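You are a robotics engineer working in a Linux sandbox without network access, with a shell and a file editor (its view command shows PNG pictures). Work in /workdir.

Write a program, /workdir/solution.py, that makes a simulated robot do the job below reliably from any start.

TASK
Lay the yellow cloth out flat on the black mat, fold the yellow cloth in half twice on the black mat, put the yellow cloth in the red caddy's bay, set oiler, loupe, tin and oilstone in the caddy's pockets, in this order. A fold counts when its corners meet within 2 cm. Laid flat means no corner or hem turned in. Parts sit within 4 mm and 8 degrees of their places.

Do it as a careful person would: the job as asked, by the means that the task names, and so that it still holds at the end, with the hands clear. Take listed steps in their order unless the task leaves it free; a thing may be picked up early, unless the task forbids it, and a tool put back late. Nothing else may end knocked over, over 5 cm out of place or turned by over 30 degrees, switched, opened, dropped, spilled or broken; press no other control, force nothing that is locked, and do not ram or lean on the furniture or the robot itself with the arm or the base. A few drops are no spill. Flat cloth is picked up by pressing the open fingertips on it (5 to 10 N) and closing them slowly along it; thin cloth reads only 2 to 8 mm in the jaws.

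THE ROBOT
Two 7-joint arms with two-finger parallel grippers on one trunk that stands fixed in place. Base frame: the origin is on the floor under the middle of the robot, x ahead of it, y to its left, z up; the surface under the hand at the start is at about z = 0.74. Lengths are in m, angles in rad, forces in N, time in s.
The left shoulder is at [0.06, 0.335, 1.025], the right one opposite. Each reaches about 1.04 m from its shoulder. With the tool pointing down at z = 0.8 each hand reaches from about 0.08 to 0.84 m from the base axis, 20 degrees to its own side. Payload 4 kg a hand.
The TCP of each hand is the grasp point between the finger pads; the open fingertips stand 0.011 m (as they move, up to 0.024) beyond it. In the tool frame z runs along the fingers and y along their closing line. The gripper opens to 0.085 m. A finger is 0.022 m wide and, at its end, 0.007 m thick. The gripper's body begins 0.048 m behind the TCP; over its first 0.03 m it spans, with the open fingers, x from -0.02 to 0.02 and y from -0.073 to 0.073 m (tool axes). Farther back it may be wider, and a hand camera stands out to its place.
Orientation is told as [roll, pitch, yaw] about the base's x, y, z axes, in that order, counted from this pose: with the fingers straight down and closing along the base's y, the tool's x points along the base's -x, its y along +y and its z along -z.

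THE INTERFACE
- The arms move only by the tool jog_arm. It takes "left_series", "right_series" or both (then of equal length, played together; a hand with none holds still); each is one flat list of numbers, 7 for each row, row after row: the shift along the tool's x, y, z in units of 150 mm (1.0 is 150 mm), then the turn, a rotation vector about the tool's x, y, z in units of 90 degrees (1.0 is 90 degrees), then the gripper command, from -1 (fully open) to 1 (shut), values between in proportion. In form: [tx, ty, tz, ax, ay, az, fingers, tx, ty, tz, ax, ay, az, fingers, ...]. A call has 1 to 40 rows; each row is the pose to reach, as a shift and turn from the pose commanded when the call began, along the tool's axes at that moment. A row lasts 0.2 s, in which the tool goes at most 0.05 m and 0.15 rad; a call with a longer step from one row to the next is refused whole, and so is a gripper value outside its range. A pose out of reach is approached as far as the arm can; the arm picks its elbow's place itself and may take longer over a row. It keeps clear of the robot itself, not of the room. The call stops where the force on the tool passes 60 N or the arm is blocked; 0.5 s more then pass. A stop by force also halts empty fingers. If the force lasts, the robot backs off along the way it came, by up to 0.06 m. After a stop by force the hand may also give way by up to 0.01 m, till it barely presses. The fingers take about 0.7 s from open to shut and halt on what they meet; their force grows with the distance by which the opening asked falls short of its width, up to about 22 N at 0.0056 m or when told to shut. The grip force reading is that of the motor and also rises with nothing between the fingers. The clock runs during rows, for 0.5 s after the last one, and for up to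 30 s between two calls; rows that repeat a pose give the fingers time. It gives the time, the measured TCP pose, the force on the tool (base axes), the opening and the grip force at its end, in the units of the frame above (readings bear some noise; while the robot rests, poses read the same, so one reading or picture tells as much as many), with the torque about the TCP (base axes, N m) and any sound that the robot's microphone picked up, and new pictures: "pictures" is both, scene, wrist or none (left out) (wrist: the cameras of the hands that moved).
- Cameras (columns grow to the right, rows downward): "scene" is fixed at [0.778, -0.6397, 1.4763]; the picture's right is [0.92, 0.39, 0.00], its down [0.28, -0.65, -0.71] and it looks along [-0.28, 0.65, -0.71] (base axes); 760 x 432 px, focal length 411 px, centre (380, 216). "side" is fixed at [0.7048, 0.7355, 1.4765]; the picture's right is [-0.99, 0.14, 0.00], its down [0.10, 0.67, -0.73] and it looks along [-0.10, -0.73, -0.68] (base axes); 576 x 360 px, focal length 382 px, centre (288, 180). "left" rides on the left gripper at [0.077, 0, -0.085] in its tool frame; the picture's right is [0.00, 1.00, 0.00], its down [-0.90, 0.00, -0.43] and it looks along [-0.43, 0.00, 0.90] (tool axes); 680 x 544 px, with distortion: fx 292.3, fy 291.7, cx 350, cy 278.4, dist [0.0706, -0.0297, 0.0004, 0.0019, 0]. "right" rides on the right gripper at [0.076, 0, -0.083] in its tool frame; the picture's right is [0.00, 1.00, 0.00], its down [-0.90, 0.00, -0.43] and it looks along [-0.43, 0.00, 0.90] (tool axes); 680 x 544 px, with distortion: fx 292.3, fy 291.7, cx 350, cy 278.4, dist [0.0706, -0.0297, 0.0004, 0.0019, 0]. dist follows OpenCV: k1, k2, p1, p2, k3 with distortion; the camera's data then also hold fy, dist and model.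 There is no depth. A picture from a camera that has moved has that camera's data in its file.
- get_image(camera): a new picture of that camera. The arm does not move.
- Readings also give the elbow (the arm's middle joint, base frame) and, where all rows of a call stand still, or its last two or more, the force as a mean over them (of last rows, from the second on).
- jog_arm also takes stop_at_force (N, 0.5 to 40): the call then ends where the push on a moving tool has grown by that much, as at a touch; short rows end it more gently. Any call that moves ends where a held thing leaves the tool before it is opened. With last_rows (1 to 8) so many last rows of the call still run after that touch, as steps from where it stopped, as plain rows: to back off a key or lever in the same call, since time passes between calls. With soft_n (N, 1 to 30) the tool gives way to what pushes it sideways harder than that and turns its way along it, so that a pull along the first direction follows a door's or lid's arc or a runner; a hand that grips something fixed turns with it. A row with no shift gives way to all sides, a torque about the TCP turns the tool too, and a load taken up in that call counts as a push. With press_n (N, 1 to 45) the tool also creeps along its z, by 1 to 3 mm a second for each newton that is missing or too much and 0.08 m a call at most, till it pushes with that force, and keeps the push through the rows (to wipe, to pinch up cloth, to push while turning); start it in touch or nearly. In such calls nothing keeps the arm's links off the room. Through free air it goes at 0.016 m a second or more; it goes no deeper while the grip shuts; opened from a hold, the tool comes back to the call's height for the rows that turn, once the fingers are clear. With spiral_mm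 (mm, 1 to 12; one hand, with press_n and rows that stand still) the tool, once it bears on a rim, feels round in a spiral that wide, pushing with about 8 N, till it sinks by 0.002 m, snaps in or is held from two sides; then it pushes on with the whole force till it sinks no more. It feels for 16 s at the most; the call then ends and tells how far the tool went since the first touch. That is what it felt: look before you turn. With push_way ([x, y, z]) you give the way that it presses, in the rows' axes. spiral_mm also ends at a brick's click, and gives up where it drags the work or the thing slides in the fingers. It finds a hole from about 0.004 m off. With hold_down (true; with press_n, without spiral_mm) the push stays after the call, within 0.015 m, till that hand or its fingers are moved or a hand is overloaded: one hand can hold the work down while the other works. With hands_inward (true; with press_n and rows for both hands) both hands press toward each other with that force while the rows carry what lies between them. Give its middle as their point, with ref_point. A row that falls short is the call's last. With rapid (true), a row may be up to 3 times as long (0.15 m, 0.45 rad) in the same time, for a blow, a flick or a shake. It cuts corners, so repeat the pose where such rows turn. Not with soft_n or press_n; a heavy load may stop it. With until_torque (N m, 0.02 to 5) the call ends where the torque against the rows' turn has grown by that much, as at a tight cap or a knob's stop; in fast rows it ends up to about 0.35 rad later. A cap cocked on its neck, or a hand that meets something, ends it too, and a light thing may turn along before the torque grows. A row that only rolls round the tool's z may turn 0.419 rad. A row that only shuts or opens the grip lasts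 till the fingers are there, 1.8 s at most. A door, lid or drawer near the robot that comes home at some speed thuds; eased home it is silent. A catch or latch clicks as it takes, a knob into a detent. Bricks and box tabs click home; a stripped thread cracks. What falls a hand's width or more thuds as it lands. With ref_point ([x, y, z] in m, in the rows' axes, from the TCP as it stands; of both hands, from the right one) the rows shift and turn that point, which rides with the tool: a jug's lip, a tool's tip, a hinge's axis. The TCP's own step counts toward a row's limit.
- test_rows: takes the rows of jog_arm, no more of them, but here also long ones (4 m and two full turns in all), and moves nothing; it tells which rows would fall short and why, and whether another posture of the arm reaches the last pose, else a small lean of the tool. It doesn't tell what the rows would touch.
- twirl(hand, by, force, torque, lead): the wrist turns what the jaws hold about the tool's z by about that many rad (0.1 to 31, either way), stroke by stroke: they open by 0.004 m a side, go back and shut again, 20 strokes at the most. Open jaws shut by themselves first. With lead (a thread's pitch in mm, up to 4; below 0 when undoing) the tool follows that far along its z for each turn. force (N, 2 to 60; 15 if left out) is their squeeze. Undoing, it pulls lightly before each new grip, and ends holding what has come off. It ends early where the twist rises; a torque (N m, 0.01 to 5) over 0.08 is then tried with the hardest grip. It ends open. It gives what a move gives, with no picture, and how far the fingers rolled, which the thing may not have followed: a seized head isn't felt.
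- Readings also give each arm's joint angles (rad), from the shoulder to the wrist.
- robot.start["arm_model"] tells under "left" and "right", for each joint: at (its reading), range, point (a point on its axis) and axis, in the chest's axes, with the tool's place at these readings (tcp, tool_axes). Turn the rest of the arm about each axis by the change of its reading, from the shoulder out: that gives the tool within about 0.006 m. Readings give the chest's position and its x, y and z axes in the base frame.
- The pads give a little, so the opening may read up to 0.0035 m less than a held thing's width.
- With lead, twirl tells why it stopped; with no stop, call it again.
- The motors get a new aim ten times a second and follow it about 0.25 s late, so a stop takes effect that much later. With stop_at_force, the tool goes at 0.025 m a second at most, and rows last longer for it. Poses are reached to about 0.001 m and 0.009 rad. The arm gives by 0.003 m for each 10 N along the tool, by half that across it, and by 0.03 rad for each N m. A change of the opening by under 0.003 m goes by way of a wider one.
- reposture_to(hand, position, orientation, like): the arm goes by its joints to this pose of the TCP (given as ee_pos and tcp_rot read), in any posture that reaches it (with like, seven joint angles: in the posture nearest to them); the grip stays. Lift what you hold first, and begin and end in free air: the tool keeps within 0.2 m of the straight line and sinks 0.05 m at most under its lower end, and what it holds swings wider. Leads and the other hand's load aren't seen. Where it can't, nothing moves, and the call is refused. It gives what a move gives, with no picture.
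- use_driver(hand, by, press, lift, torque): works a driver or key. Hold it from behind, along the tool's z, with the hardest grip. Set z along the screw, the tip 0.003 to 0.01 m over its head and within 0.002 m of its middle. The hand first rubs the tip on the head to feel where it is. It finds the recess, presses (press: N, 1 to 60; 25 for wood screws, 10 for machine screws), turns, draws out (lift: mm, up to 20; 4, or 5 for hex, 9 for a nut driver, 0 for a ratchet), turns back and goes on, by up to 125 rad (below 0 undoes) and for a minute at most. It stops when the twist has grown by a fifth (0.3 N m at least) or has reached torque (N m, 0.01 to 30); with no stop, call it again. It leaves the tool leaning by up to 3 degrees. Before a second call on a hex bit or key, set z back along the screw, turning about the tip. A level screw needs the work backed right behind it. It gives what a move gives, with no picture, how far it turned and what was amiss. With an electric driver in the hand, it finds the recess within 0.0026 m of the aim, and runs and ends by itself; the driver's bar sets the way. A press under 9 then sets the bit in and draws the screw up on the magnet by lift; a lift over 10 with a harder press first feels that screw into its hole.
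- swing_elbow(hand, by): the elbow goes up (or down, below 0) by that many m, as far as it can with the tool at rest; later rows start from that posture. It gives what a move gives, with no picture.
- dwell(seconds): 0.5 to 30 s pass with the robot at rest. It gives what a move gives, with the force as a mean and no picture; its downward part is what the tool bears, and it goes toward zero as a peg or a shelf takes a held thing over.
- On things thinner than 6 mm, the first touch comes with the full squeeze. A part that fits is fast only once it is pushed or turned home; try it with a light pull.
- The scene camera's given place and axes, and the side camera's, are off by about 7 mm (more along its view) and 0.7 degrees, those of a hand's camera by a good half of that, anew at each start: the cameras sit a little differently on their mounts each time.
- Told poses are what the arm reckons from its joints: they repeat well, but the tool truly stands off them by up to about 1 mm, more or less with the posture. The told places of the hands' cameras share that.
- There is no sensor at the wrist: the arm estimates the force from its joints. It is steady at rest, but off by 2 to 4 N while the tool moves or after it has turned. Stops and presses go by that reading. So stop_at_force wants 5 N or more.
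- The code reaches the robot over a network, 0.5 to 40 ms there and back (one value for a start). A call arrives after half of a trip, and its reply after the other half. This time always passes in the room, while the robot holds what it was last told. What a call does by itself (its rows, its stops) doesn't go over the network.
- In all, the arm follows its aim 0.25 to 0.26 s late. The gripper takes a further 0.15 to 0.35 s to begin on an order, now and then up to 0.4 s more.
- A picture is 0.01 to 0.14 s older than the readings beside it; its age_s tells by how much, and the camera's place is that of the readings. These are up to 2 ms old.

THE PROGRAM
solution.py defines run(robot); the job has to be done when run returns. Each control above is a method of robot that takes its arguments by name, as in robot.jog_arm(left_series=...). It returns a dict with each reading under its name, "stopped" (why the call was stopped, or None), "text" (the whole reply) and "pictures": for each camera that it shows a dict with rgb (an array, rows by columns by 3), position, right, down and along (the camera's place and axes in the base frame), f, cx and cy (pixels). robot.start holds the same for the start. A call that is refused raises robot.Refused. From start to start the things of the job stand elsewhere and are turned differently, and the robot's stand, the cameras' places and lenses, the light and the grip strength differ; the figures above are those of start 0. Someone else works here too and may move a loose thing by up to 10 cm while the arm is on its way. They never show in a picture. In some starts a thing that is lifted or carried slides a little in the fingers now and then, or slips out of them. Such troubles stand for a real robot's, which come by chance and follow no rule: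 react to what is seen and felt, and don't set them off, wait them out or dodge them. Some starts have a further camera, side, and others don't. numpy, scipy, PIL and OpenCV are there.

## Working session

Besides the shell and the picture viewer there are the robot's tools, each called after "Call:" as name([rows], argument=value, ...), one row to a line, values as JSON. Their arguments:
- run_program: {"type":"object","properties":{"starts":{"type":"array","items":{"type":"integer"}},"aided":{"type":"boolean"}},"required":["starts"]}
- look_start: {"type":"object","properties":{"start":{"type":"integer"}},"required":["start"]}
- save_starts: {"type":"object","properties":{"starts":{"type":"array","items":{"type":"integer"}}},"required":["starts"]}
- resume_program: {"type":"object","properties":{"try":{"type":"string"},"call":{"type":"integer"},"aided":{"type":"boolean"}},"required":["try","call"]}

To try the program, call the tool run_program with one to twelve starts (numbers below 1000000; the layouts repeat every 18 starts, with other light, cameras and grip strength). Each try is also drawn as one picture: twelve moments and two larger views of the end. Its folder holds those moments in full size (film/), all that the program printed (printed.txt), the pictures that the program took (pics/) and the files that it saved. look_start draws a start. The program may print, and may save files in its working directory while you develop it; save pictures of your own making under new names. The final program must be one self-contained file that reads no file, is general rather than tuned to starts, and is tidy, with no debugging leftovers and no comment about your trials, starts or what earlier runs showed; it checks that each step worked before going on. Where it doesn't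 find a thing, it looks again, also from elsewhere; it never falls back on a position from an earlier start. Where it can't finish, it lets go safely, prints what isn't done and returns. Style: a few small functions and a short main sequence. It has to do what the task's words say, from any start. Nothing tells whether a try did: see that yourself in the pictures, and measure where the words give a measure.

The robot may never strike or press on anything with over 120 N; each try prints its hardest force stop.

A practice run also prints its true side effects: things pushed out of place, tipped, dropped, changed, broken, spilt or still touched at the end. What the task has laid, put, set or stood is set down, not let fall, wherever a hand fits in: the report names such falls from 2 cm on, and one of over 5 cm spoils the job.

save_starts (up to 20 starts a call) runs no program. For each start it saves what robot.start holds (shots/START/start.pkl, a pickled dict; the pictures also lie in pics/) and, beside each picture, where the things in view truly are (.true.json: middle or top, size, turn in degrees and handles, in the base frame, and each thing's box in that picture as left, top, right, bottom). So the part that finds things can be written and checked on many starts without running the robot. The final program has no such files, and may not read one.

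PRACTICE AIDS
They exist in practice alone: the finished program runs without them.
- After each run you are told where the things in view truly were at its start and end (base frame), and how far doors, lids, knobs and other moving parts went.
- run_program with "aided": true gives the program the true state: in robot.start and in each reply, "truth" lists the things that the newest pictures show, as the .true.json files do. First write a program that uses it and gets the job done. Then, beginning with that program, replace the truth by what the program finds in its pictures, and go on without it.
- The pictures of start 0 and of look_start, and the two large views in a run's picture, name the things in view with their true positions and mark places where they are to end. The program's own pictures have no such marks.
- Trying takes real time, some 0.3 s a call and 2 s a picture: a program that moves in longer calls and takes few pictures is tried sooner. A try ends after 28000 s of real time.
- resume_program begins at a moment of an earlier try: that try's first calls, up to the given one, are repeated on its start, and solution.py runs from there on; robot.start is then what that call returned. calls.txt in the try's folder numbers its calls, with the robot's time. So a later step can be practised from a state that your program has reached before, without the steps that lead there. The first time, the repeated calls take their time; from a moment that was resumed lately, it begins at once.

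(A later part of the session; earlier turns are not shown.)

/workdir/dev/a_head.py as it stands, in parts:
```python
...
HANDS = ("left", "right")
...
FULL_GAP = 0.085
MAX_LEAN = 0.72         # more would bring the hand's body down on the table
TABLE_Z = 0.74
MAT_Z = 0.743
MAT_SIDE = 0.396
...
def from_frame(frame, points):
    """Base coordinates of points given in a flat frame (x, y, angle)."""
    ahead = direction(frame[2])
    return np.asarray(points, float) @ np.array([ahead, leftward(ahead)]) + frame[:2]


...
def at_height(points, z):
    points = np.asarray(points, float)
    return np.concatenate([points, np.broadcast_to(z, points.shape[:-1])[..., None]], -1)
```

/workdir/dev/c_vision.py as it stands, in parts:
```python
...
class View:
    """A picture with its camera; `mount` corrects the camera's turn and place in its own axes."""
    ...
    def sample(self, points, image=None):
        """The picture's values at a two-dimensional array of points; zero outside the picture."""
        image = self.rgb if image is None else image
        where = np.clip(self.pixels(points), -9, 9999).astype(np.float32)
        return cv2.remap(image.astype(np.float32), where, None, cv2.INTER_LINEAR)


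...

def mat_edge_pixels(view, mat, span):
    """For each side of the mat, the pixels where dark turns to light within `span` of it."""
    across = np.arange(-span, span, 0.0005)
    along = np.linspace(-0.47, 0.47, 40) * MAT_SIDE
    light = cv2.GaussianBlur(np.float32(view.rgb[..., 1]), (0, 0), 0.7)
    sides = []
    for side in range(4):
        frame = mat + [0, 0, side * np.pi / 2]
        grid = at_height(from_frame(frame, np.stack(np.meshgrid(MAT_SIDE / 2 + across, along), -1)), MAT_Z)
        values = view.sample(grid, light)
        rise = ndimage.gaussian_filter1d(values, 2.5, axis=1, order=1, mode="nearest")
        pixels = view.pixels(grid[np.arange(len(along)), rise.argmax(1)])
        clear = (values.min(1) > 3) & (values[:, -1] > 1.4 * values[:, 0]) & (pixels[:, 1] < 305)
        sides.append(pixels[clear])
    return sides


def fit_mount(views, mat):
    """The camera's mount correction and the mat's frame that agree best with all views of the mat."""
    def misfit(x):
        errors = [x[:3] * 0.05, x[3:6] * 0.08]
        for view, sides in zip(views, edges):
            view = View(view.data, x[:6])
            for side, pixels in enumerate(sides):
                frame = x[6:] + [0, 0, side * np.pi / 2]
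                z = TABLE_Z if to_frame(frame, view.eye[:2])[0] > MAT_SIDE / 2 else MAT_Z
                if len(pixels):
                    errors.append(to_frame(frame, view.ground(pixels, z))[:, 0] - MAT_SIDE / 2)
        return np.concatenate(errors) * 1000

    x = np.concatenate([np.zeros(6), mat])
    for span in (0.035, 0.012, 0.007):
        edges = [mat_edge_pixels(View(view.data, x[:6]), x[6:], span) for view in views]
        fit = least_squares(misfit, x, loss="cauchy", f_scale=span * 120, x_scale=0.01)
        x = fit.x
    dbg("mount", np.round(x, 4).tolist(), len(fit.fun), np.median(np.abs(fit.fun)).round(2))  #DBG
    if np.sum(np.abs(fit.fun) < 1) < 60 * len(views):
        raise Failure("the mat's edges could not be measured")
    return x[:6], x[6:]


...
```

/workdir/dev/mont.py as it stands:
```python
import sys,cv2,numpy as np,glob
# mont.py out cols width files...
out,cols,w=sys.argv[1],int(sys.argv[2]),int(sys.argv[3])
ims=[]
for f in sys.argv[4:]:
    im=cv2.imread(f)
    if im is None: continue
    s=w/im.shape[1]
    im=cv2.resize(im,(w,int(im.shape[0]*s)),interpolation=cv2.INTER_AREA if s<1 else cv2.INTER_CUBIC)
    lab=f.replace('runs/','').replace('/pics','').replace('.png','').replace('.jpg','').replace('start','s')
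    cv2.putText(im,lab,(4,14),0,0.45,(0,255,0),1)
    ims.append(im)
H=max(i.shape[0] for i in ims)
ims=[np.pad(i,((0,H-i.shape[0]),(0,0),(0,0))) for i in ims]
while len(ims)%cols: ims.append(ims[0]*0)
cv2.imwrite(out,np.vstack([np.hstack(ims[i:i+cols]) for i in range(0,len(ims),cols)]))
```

View /tmp/m.png

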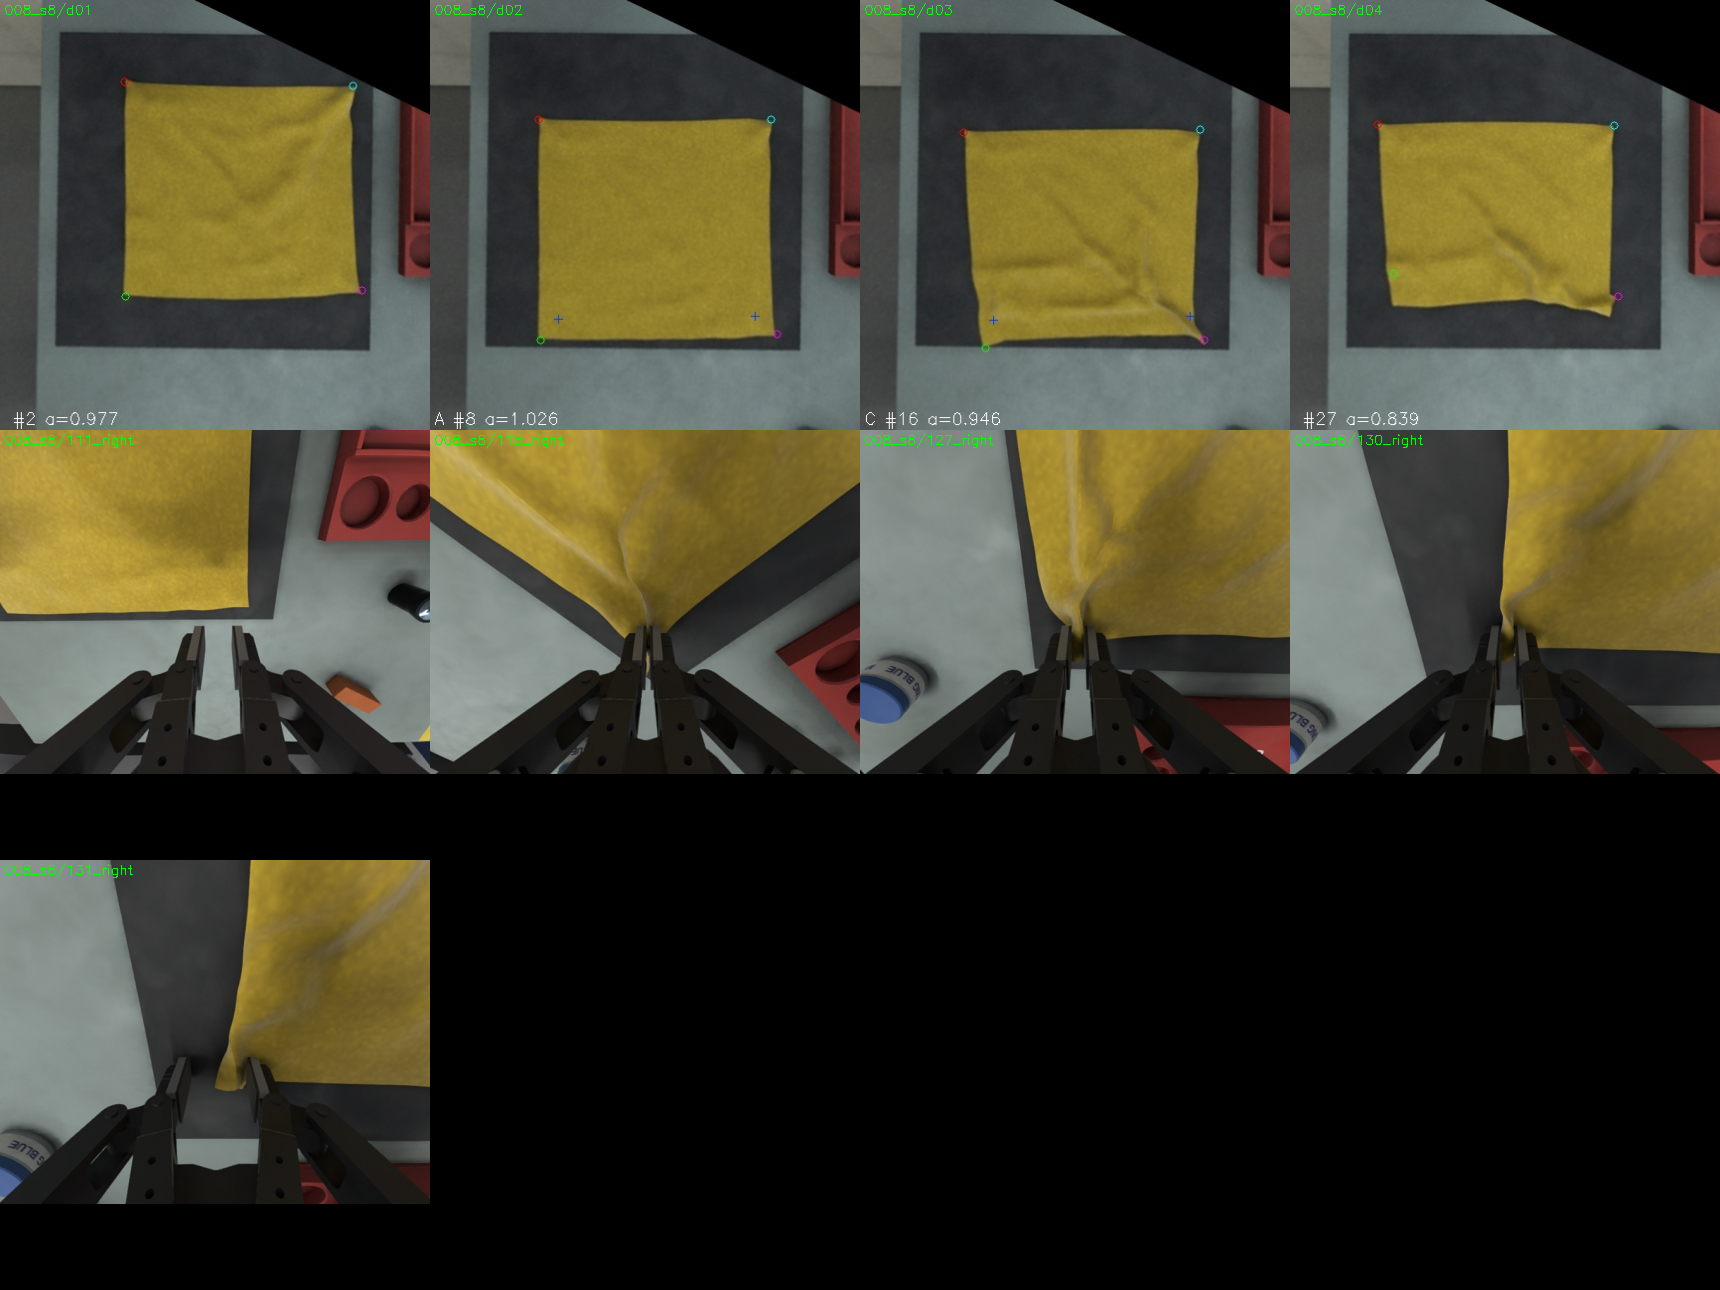

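```bash
cd /workdir && grep "#1[0-2] " runs/008_start8/log.txt | cut -c1-300; python3 - <<'E'
import re,glob
# table of all pinches: lean across, force, z, gap after press, gap after lift
import numpy as np
for f in sorted(glob.glob('/workdir/runs/00[568]*/log.txt')):
    L=[l for l in open(f) if l.startswith('  #')]
    for i,l in enumerate(L):
        if "'press_n': 7" in l:
            def parse(l): return {m[0]:(np.array(eval(m[1])),float(m[2]),eval(m[3])) for m in re.findall(r'\| (\w) (\[.*?\]) gap=(\S+) F=(\[.*?\])',l)}
            a,b,c=parse(L[i-1]),parse(l),parse(L[i+1])
            for h in b:
                p=b[h][0]; y=np.array([-np.sin(p[3]),np.cos(p[3])]); x=np.array([np.cos(p[3]),np.sin(p[3])])
                if c[h][1]<0.0015: print(f[14:-8],l.split()[0],h,'roll %.3f %.3f lean %.2f z %.3f Fz %.1f gap %.4f -> %.4f'%(a[h][0][4:6]@y,p[4:6]@y,p[4:6]@x,p[2],b[h][2][2],b[h][1],c[h][1]))
E
grep -c "'press_n': 7" runs/005*/log.txt | tr '\n' ' '
python3 - <<'E'
import cv2,numpy as np
cv2.imwrite('/tmp/m.png',cv2.imread('/workdir/runs/008_start8/pics/118_left.png'))
E
```

```text
  #10 t=208.3 real=33  | l [0.509, 0.155, 0.773, -0.77, 0.005, 0.005] gap=0.0449 F=[0.1, 0.0, -1.2] | r [0.512, -0.094, 0.772, 0.801, 0.0, -0.003] gap=0.0452 F=[1.4, 1.7, 0.0]
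  #11 t=216.8 real=56 {'press_n': 7} | l [0.51, 0.153, 0.769, -0.774, 0.008, 0.002] gap=0.002 F=[0.5, -2.2, 5.6] | r [0.514, -0.091, 0.769, 0.807, 0.002, 0.005] gap=0.0032 F=[-0.3, 3.0, 7.0]
  #12 t=218.2 real=62 {'pictures': 'wrist'} | l [0.508, 0.156, 0.782, -0.765, -0.0, 0.003] gap=0.0 F=[0.2, 0.2, 1.3] | r [0.512, -0.095, 0.781, 0.796, 0.005, -0.002] gap=0.0029 F=[0.2, 1.5, 0.2] stopped in row 4 (left hand): the held thing left the tool; the commanded pose is now the measured one
005_start0 #42 l roll -0.000 0.010 lean 0.01 z 0.769 Fz 6.8 gap 0.0019 -> 0.0012
005_start0 #64 l roll 0.005 -0.001 lean 0.41 z 0.772 Fz 7.5 gap 0.0077 -> 0.0012
005_start12 #74 r roll -0.002 0.007 lean 0.02 z 0.768 Fz 6.5 gap 0.0019 -> 0.0012
005_start13 #55 r roll -0.001 0.011 lean 0.44 z 0.770 Fz 7.5 gap 0.0007 -> 0.0000
005_start13 #63 r roll 0.005 0.005 lean 0.52 z 0.770 Fz 7.7 gap 0.0000 -> 0.0000
005_start3 #42 l roll 0.002 0.004 lean 0.00 z 0.770 Fz 6.9 gap 0.0016 -> 0.0012
005_start3 #53 l roll -0.002 -0.004 lean 0.26 z 0.770 Fz 7.1 gap 0.0012 -> 0.0012
005_start6 #21 l roll -0.000 -0.002 lean 0.01 z 0.770 Fz 6.8 gap 0.0018 -> 0.0010
005_start6 #41 l roll -0.000 0.006 lean 0.00 z 0.769 Fz 7.7 gap 0.0000 -> 0.0000
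005_start6 #49 l roll 0.003 0.011 lean -0.00 z 0.768 Fz 5.9 gap 0.0000 -> 0.0000
005_start6 #68 l roll 0.003 0.002 lean 0.00 z 0.768 Fz 7.1 gap 0.0000 -> 0.0000
005_start8 #41 l roll -0.005 -0.000 lean 0.01 z 0.768 Fz 7.0 gap 0.0000 -> 0.0000
005_start9 #48 r roll -0.005 -0.003 lean 0.00 z 0.768 Fz 6.6 gap 0.0000 -> 0.0000
008_start8 #11 l roll 0.007 0.007 lean 0.00 z 0.769 Fz 5.6 gap 0.0020 -> 0.0000
runs/005_start0/log.txt:6 runs/005_start12/log.txt:6 runs/005_start13/log.txt:6 runs/005_start3/log.txt:6 runs/005_start4/log.txt:6 runs/005_start6/log.txt:6 runs/005_start8/log.txt:6 runs/005_start9/log.txt:6 
```

View /tmp/m.png

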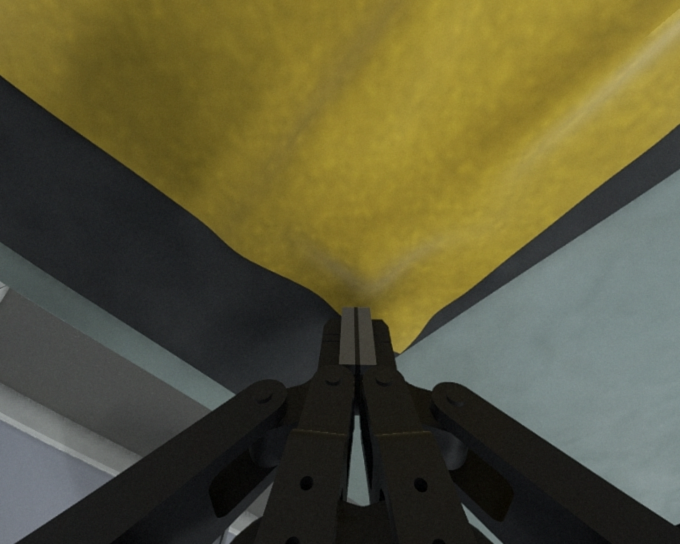

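```bash
cd /workdir && python3 dev/mont.py /tmp/m.png 6 300 runs/005_start{4,3,9,13}/d0[2-7].jpg; grep CLOTH runs/005_start4/log.txt | cut -c1-140; grep "'wrist'" runs/005_start4/log.txt | grep -o "gap=[0-9.]*" | tr '\n' ' '
```

```text
CLOTH heap [[0.375, -0.172, 0.746], [0.403, -0.075, 0.741], [0.476, -0.055, 0.747], [0.424, -0.202, 0.749]] 0.2 0.836 {}
CLOTH far 11.3 [[0.874, 0.345, 0.759], [0.653, 0.205, 0.746], [0.584, 0.075, 0.748], [0.706, 0.178, 0.744]] 0.54 0.77 {}
CLOTH hem 3.9 [[0.876, 0.313, 0.744], [0.602, 0.32, 0.745], [0.587, 0.032, 0.752], [0.593, 0.304, 0.744]] 0.53 0.761 {}
CLOTH far 11.3 [[0.567, 0.297, 0.746], [0.565, 0.042, 0.744], [0.841, 0.006, 0.762], [0.58, 0.024, 0.744]] 0.5 0.765 {}
CLOTH hem 3.0 [[0.886, 0.3, 0.745], [0.618, 0.334, 0.744], [0.594, 0.048, 0.754], [0.604, 0.316, 0.744]] 0.52 0.769 {}
CLOTH far 11.6 [[0.57, 0.299, 0.744], [0.582, 0.038, 0.744], [0.835, 0.013, 0.758], [0.588, 0.037, 0.744]] 0.47 0.769 {}
CLOTH  [[0.885, 0.3, 0.744], [0.633, 0.332, 0.744], [0.593, 0.048, 0.752], [0.612, 0.316, 0.744]] 0.51 0.765 {}
gap=0.0024 gap=0.002 gap=0.0024 gap=0.002 gap=0.0028 gap=0.0024 gap=0.002 gap=0.0024 gap=0.0028 gap=0.0024 gap=0.0024 
```

View /tmp/m.png

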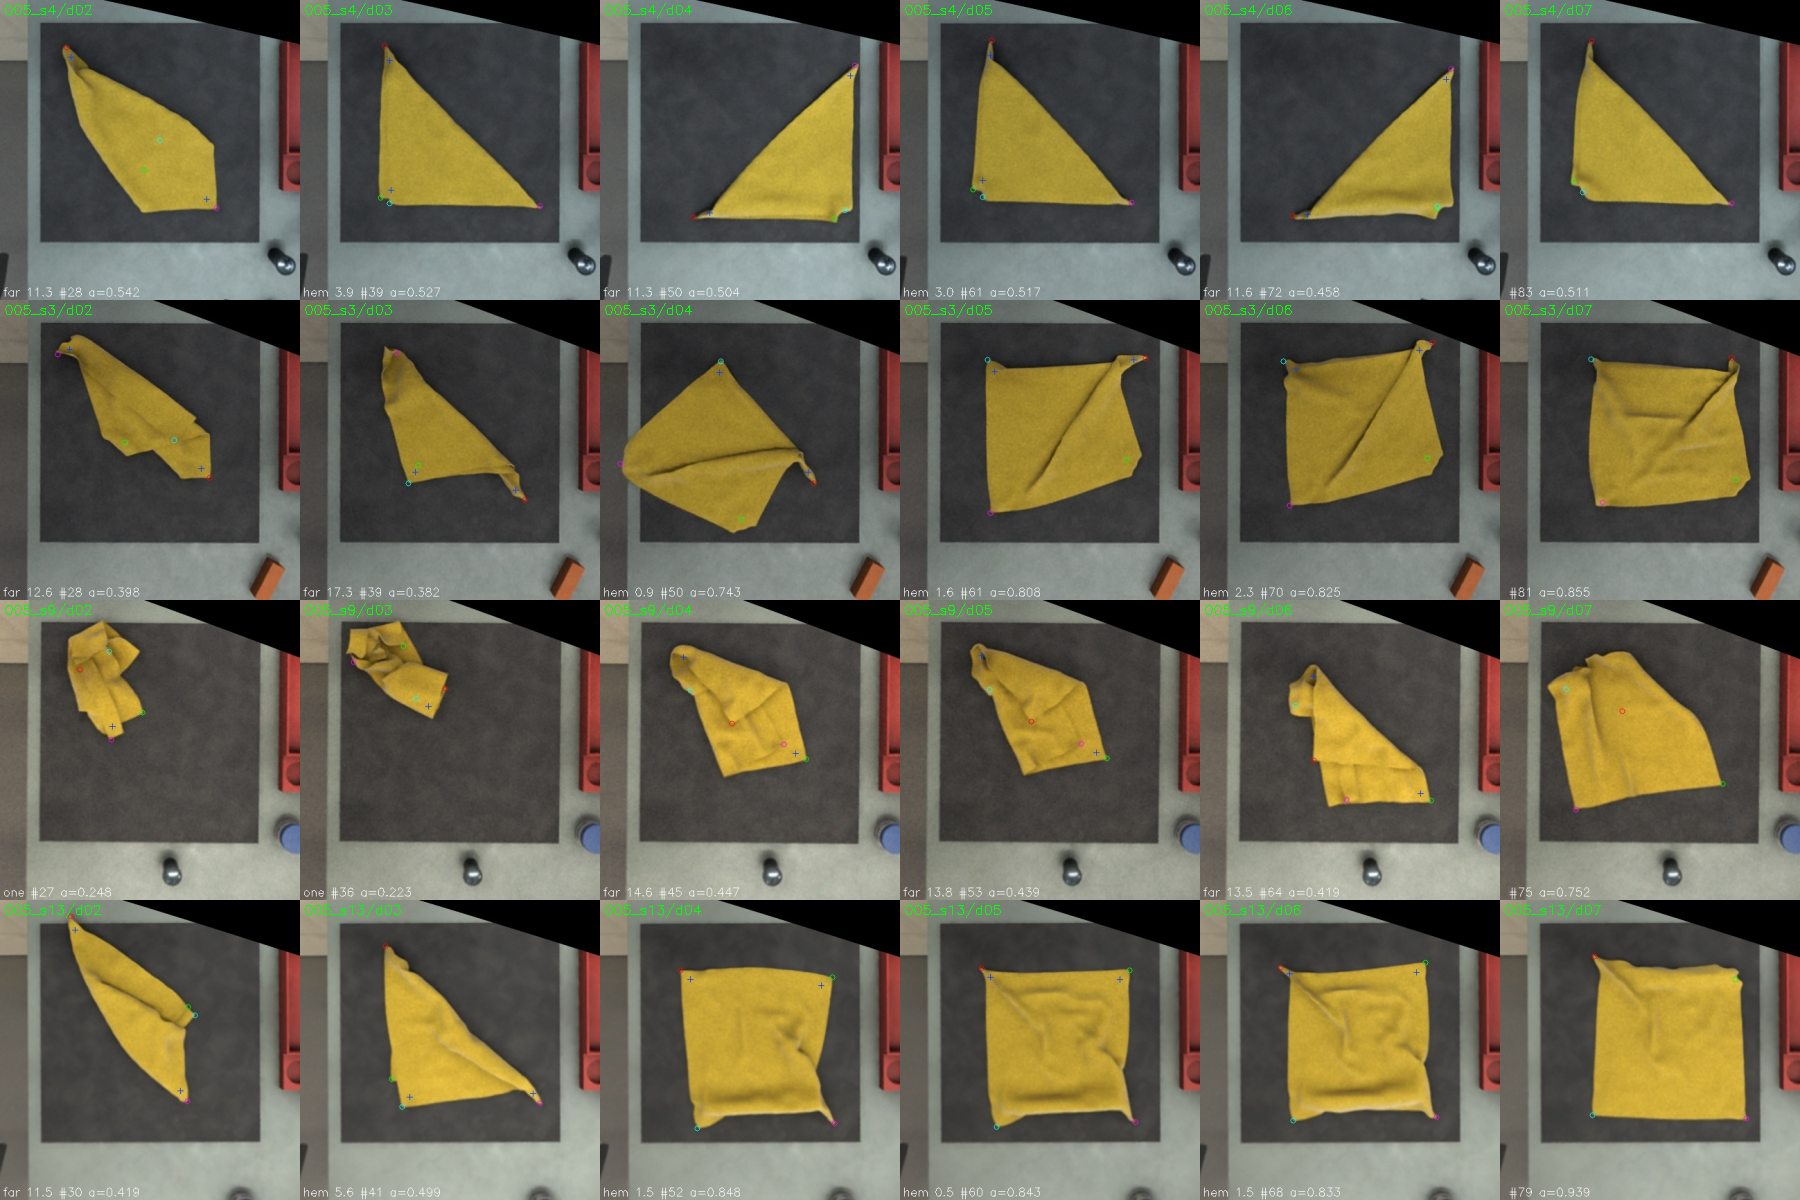

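```bash
cd /workdir && python3 - <<'E'
p='/workdir/dev/c_vision.py'; s=open(p).read()
a=s.index('def mat_edge_pixels'); b=s.index('def fit_mount')
s=s[:a]+'''def steepest(values, blur):
    """For each row of samples, the fractional index of its steepest rise, and that rise."""
    rise = ndimage.gaussian_filter1d(values, blur, axis=1, order=1, mode="nearest")
    rows, best = np.arange(len(rise)), rise[:, 1:-1].argmax(1) + 1
    before, peak, after = (rise[rows, best + k] for k in (-1, 0, 1))
    return best + np.clip((after - before) / (4 * peak - 2 * before - 2 * after + 1e-9), -0.5, 0.5), peak


def mat_edge_pixels(view, mat, span):
    """For each side of the mat, the pixels where dark turns to light within `span` of it."""
    across = MAT_SIDE / 2 + np.arange(-span, span, 0.0005)
    along = np.linspace(-0.47, 0.47, 40) * MAT_SIDE
    sides = []
    for side in range(4):
        frame = mat + [0, 0, side * np.pi / 2]
        values = view.sample(at_height(from_frame(frame, np.stack(np.meshgrid(across, along), -1)), MAT_Z))[..., 1]
        edge = np.stack([across[0] + 0.0005 * steepest(values, 4)[0], along], 1)
        pixels = view.pixels(at_height(from_frame(frame, edge), MAT_Z))
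        clear = (values.min(1) > 3) & (values[:, -3:].sum(1) > 1.4 * values[:, :3].sum(1))
        sides.append(pixels[clear & (pixels[:, 1] < FINGER_ROW)])
    return sides


'''+s[b:]
s=s.replace("for span in (0.035, 0.012, 0.007):","for span in (0.035, 0.015, 0.01, 0.01):").replace("f_scale=span * 120","f_scale=span * 80")
open(p,'w').write(s)
p='/workdir/dev/a_head.py'; s=open(p).read()
s=s.replace("MAX_LEAN =","FINGER_ROW = 305        # below this row a hand's picture shows its own fingers\nMAX_LEAN =")
open(p,'w').write(s)
E
cat > dev/off.py <<'E'
# offline helpers
import json,glob,os,sys,re
import cv2,numpy as np
src=''.join(open('/workdir/dev/'+f).read() for f in ('a_head.py','b_motion.py','c_vision.py','d_cloth.py','e_parts.py') if os.path.exists('/workdir/dev/'+f))
exec(src)
def dbg(*a): pass
def load(f,mount=None):
    d=json.load(open(f[:-4]+'.json')); d['rgb']=np.ascontiguousarray(cv2.imread(f)[...,::-1]); return View(d,mount)
def truth0(s):
    th={}
    for f in glob.glob(f'/workdir/shots/{s%18}/pics/*.true.json'):
        for t in json.load(open(f))['things']: th[t['name']]=t
    return th
E
cat > /tmp/t.py <<'E'
exec(open('/workdir/dev/off.py').read())
dbg=print
import time
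for s in (0,3,4,6,8,9,12,13):
    mat=np.r_[truth0(s)['black mat']['top'][:2],0]
    print(s,mat)
    for h in HANDS:
        fs=sorted(glob.glob(f'/workdir/runs/005_start{s}/pics/*_{h}.png'))[1:]
        t=time.time()
        fit_mount([load(f) for f in fs[:3]],mat+[.005,.005,.01])
        if h=='right': fit_mount([load(f) for f in fs[:4]],mat+[.005,.005,.01])
print(time.time()-t)
E
python3 /tmp/t.py
```

```text
0 [0.72  0.195 0.   ]
mount [0.0002, -0.0071, -0.0037, -0.0008, -0.0011, 0.004, 0.7212, 0.1947, 0.0055] 411 0.22
mount [-0.0008, 0.0039, -0.0066, -0.0074, -0.003, -0.0059, 0.7195, 0.1943, 0.0023] 387 0.19
mount [-0.0009, 0.004, -0.0032, -0.0082, -0.0031, -0.006, 0.7194, 0.1943, -0.0007] 459 0.2
3 [0.72  0.095 0.   ]
mount [0.0049, 0.0012, 0.0015, 0.0001, -0.0064, -0.0008, 0.7202, 0.0945, -0.0026] 392 0.13
mount [-0.0028, -0.0027, 0.0004, 0.0002, -0.0025, 0.0031, 0.7195, 0.0945, -0.0002] 387 0.15
mount [-0.0028, -0.0024, 0.0025, -0.0004, -0.0025, 0.0031, 0.7195, 0.0945, -0.002] 463 0.17
4 [0.72  0.195 0.   ]
mount [0.0037, -0.0046, 0.0038, 0.0007, -0.0016, 0.0045, 0.7199, 0.1944, 0.0004] 399 0.17
mount [0.0031, -0.0018, 0.0023, -0.0024, -0.0043, 0.0132, 0.7188, 0.1949, 0.001] 375 0.13
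mount [0.003, -0.0016, 0.0042, -0.0029, -0.0043, 0.0132, 0.7187, 0.1949, -0.0007] 447 0.14
6 [0.72  0.245 0.   ]
mount [-0.0043, -0.0032, 0.001, 0.0033, -0.0045, 0.0087, 0.7206, 0.2446, -0.0032] 403 0.15
mount [0.0003, -0.0019, 0.006, 0.001, -0.0024, 0.0012, 0.7206, 0.2435, -0.0033] 384 0.17
mount [0.0002, -0.0011, 0.0041, 0.0009, -0.0024, 0.0012, 0.7206, 0.2434, -0.0012] 455 0.2
8 [0.67  0.045 0.   ]
mount [-0.0069, 0.0003, 0.0007, -0.004, -0.0007, 0.0059, 0.6696, 0.0455, -0.015] 391 0.21
mount [0.0041, -0.0129, 0.0347, 0.0049, 0.0021, 0.0025, 0.6709, 0.0439, -0.0317] 377 0.3
mount [0.0011, -0.0111, 0.007, 0.0094, 0.0005, 0.0018, 0.6709, 0.0435, -0.0048] 457 0.46
9 [0.72  0.095 0.   ]
mount [0.0031, 0.0004, -0.0002, -0.0006, -0.0037, 0.002, 0.7199, 0.0944, -0.0087] 394 0.19
mount [-0.0184, -0.008, 0.0046, 0.0019, -0.0057, -0.0051, 0.7186, 0.0948, -0.0042] 394 0.21
mount [-0.0189, -0.0086, 0.0025, 0.0026, -0.006, -0.0053, 0.7186, 0.0947, -0.0019] 477 0.23
12 [ 0.67  -0.355  0.   ]
mount [0.002, -0.0019, 0.0012, 0.0004, 0.0003, 0.0046, 0.6708, -0.3534, 0.0009] 378 0.24
mount [0.0035, -0.0049, 0.0165, 0.0008, -0.0016, -0.0003, 0.6712, -0.3545, -0.0136] 412 0.18
mount [0.003, -0.0018, -0.0039, 0.0029, -0.0019, -0.0004, 0.6712, -0.3546, 0.0068] 502 0.2
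13 [0.67  0.145 0.   ]
mount [-0.0052, -0.0022, 0.0111, -0.0038, -0.0041, -0.0018, 0.6701, 0.1457, -0.0076] 443 0.19
mount [-0.0016, -0.0012, -0.0023, 0.0034, -0.0044, 0.0083, 0.669, 0.1453, 0.0079] 379 0.17
mount [-0.0016, -0.0025, 0.0057, 0.0026, -0.0043, 0.0083, 0.6689, 0.1454, -0.0002] 452 0.21
0.9896073341369629
```

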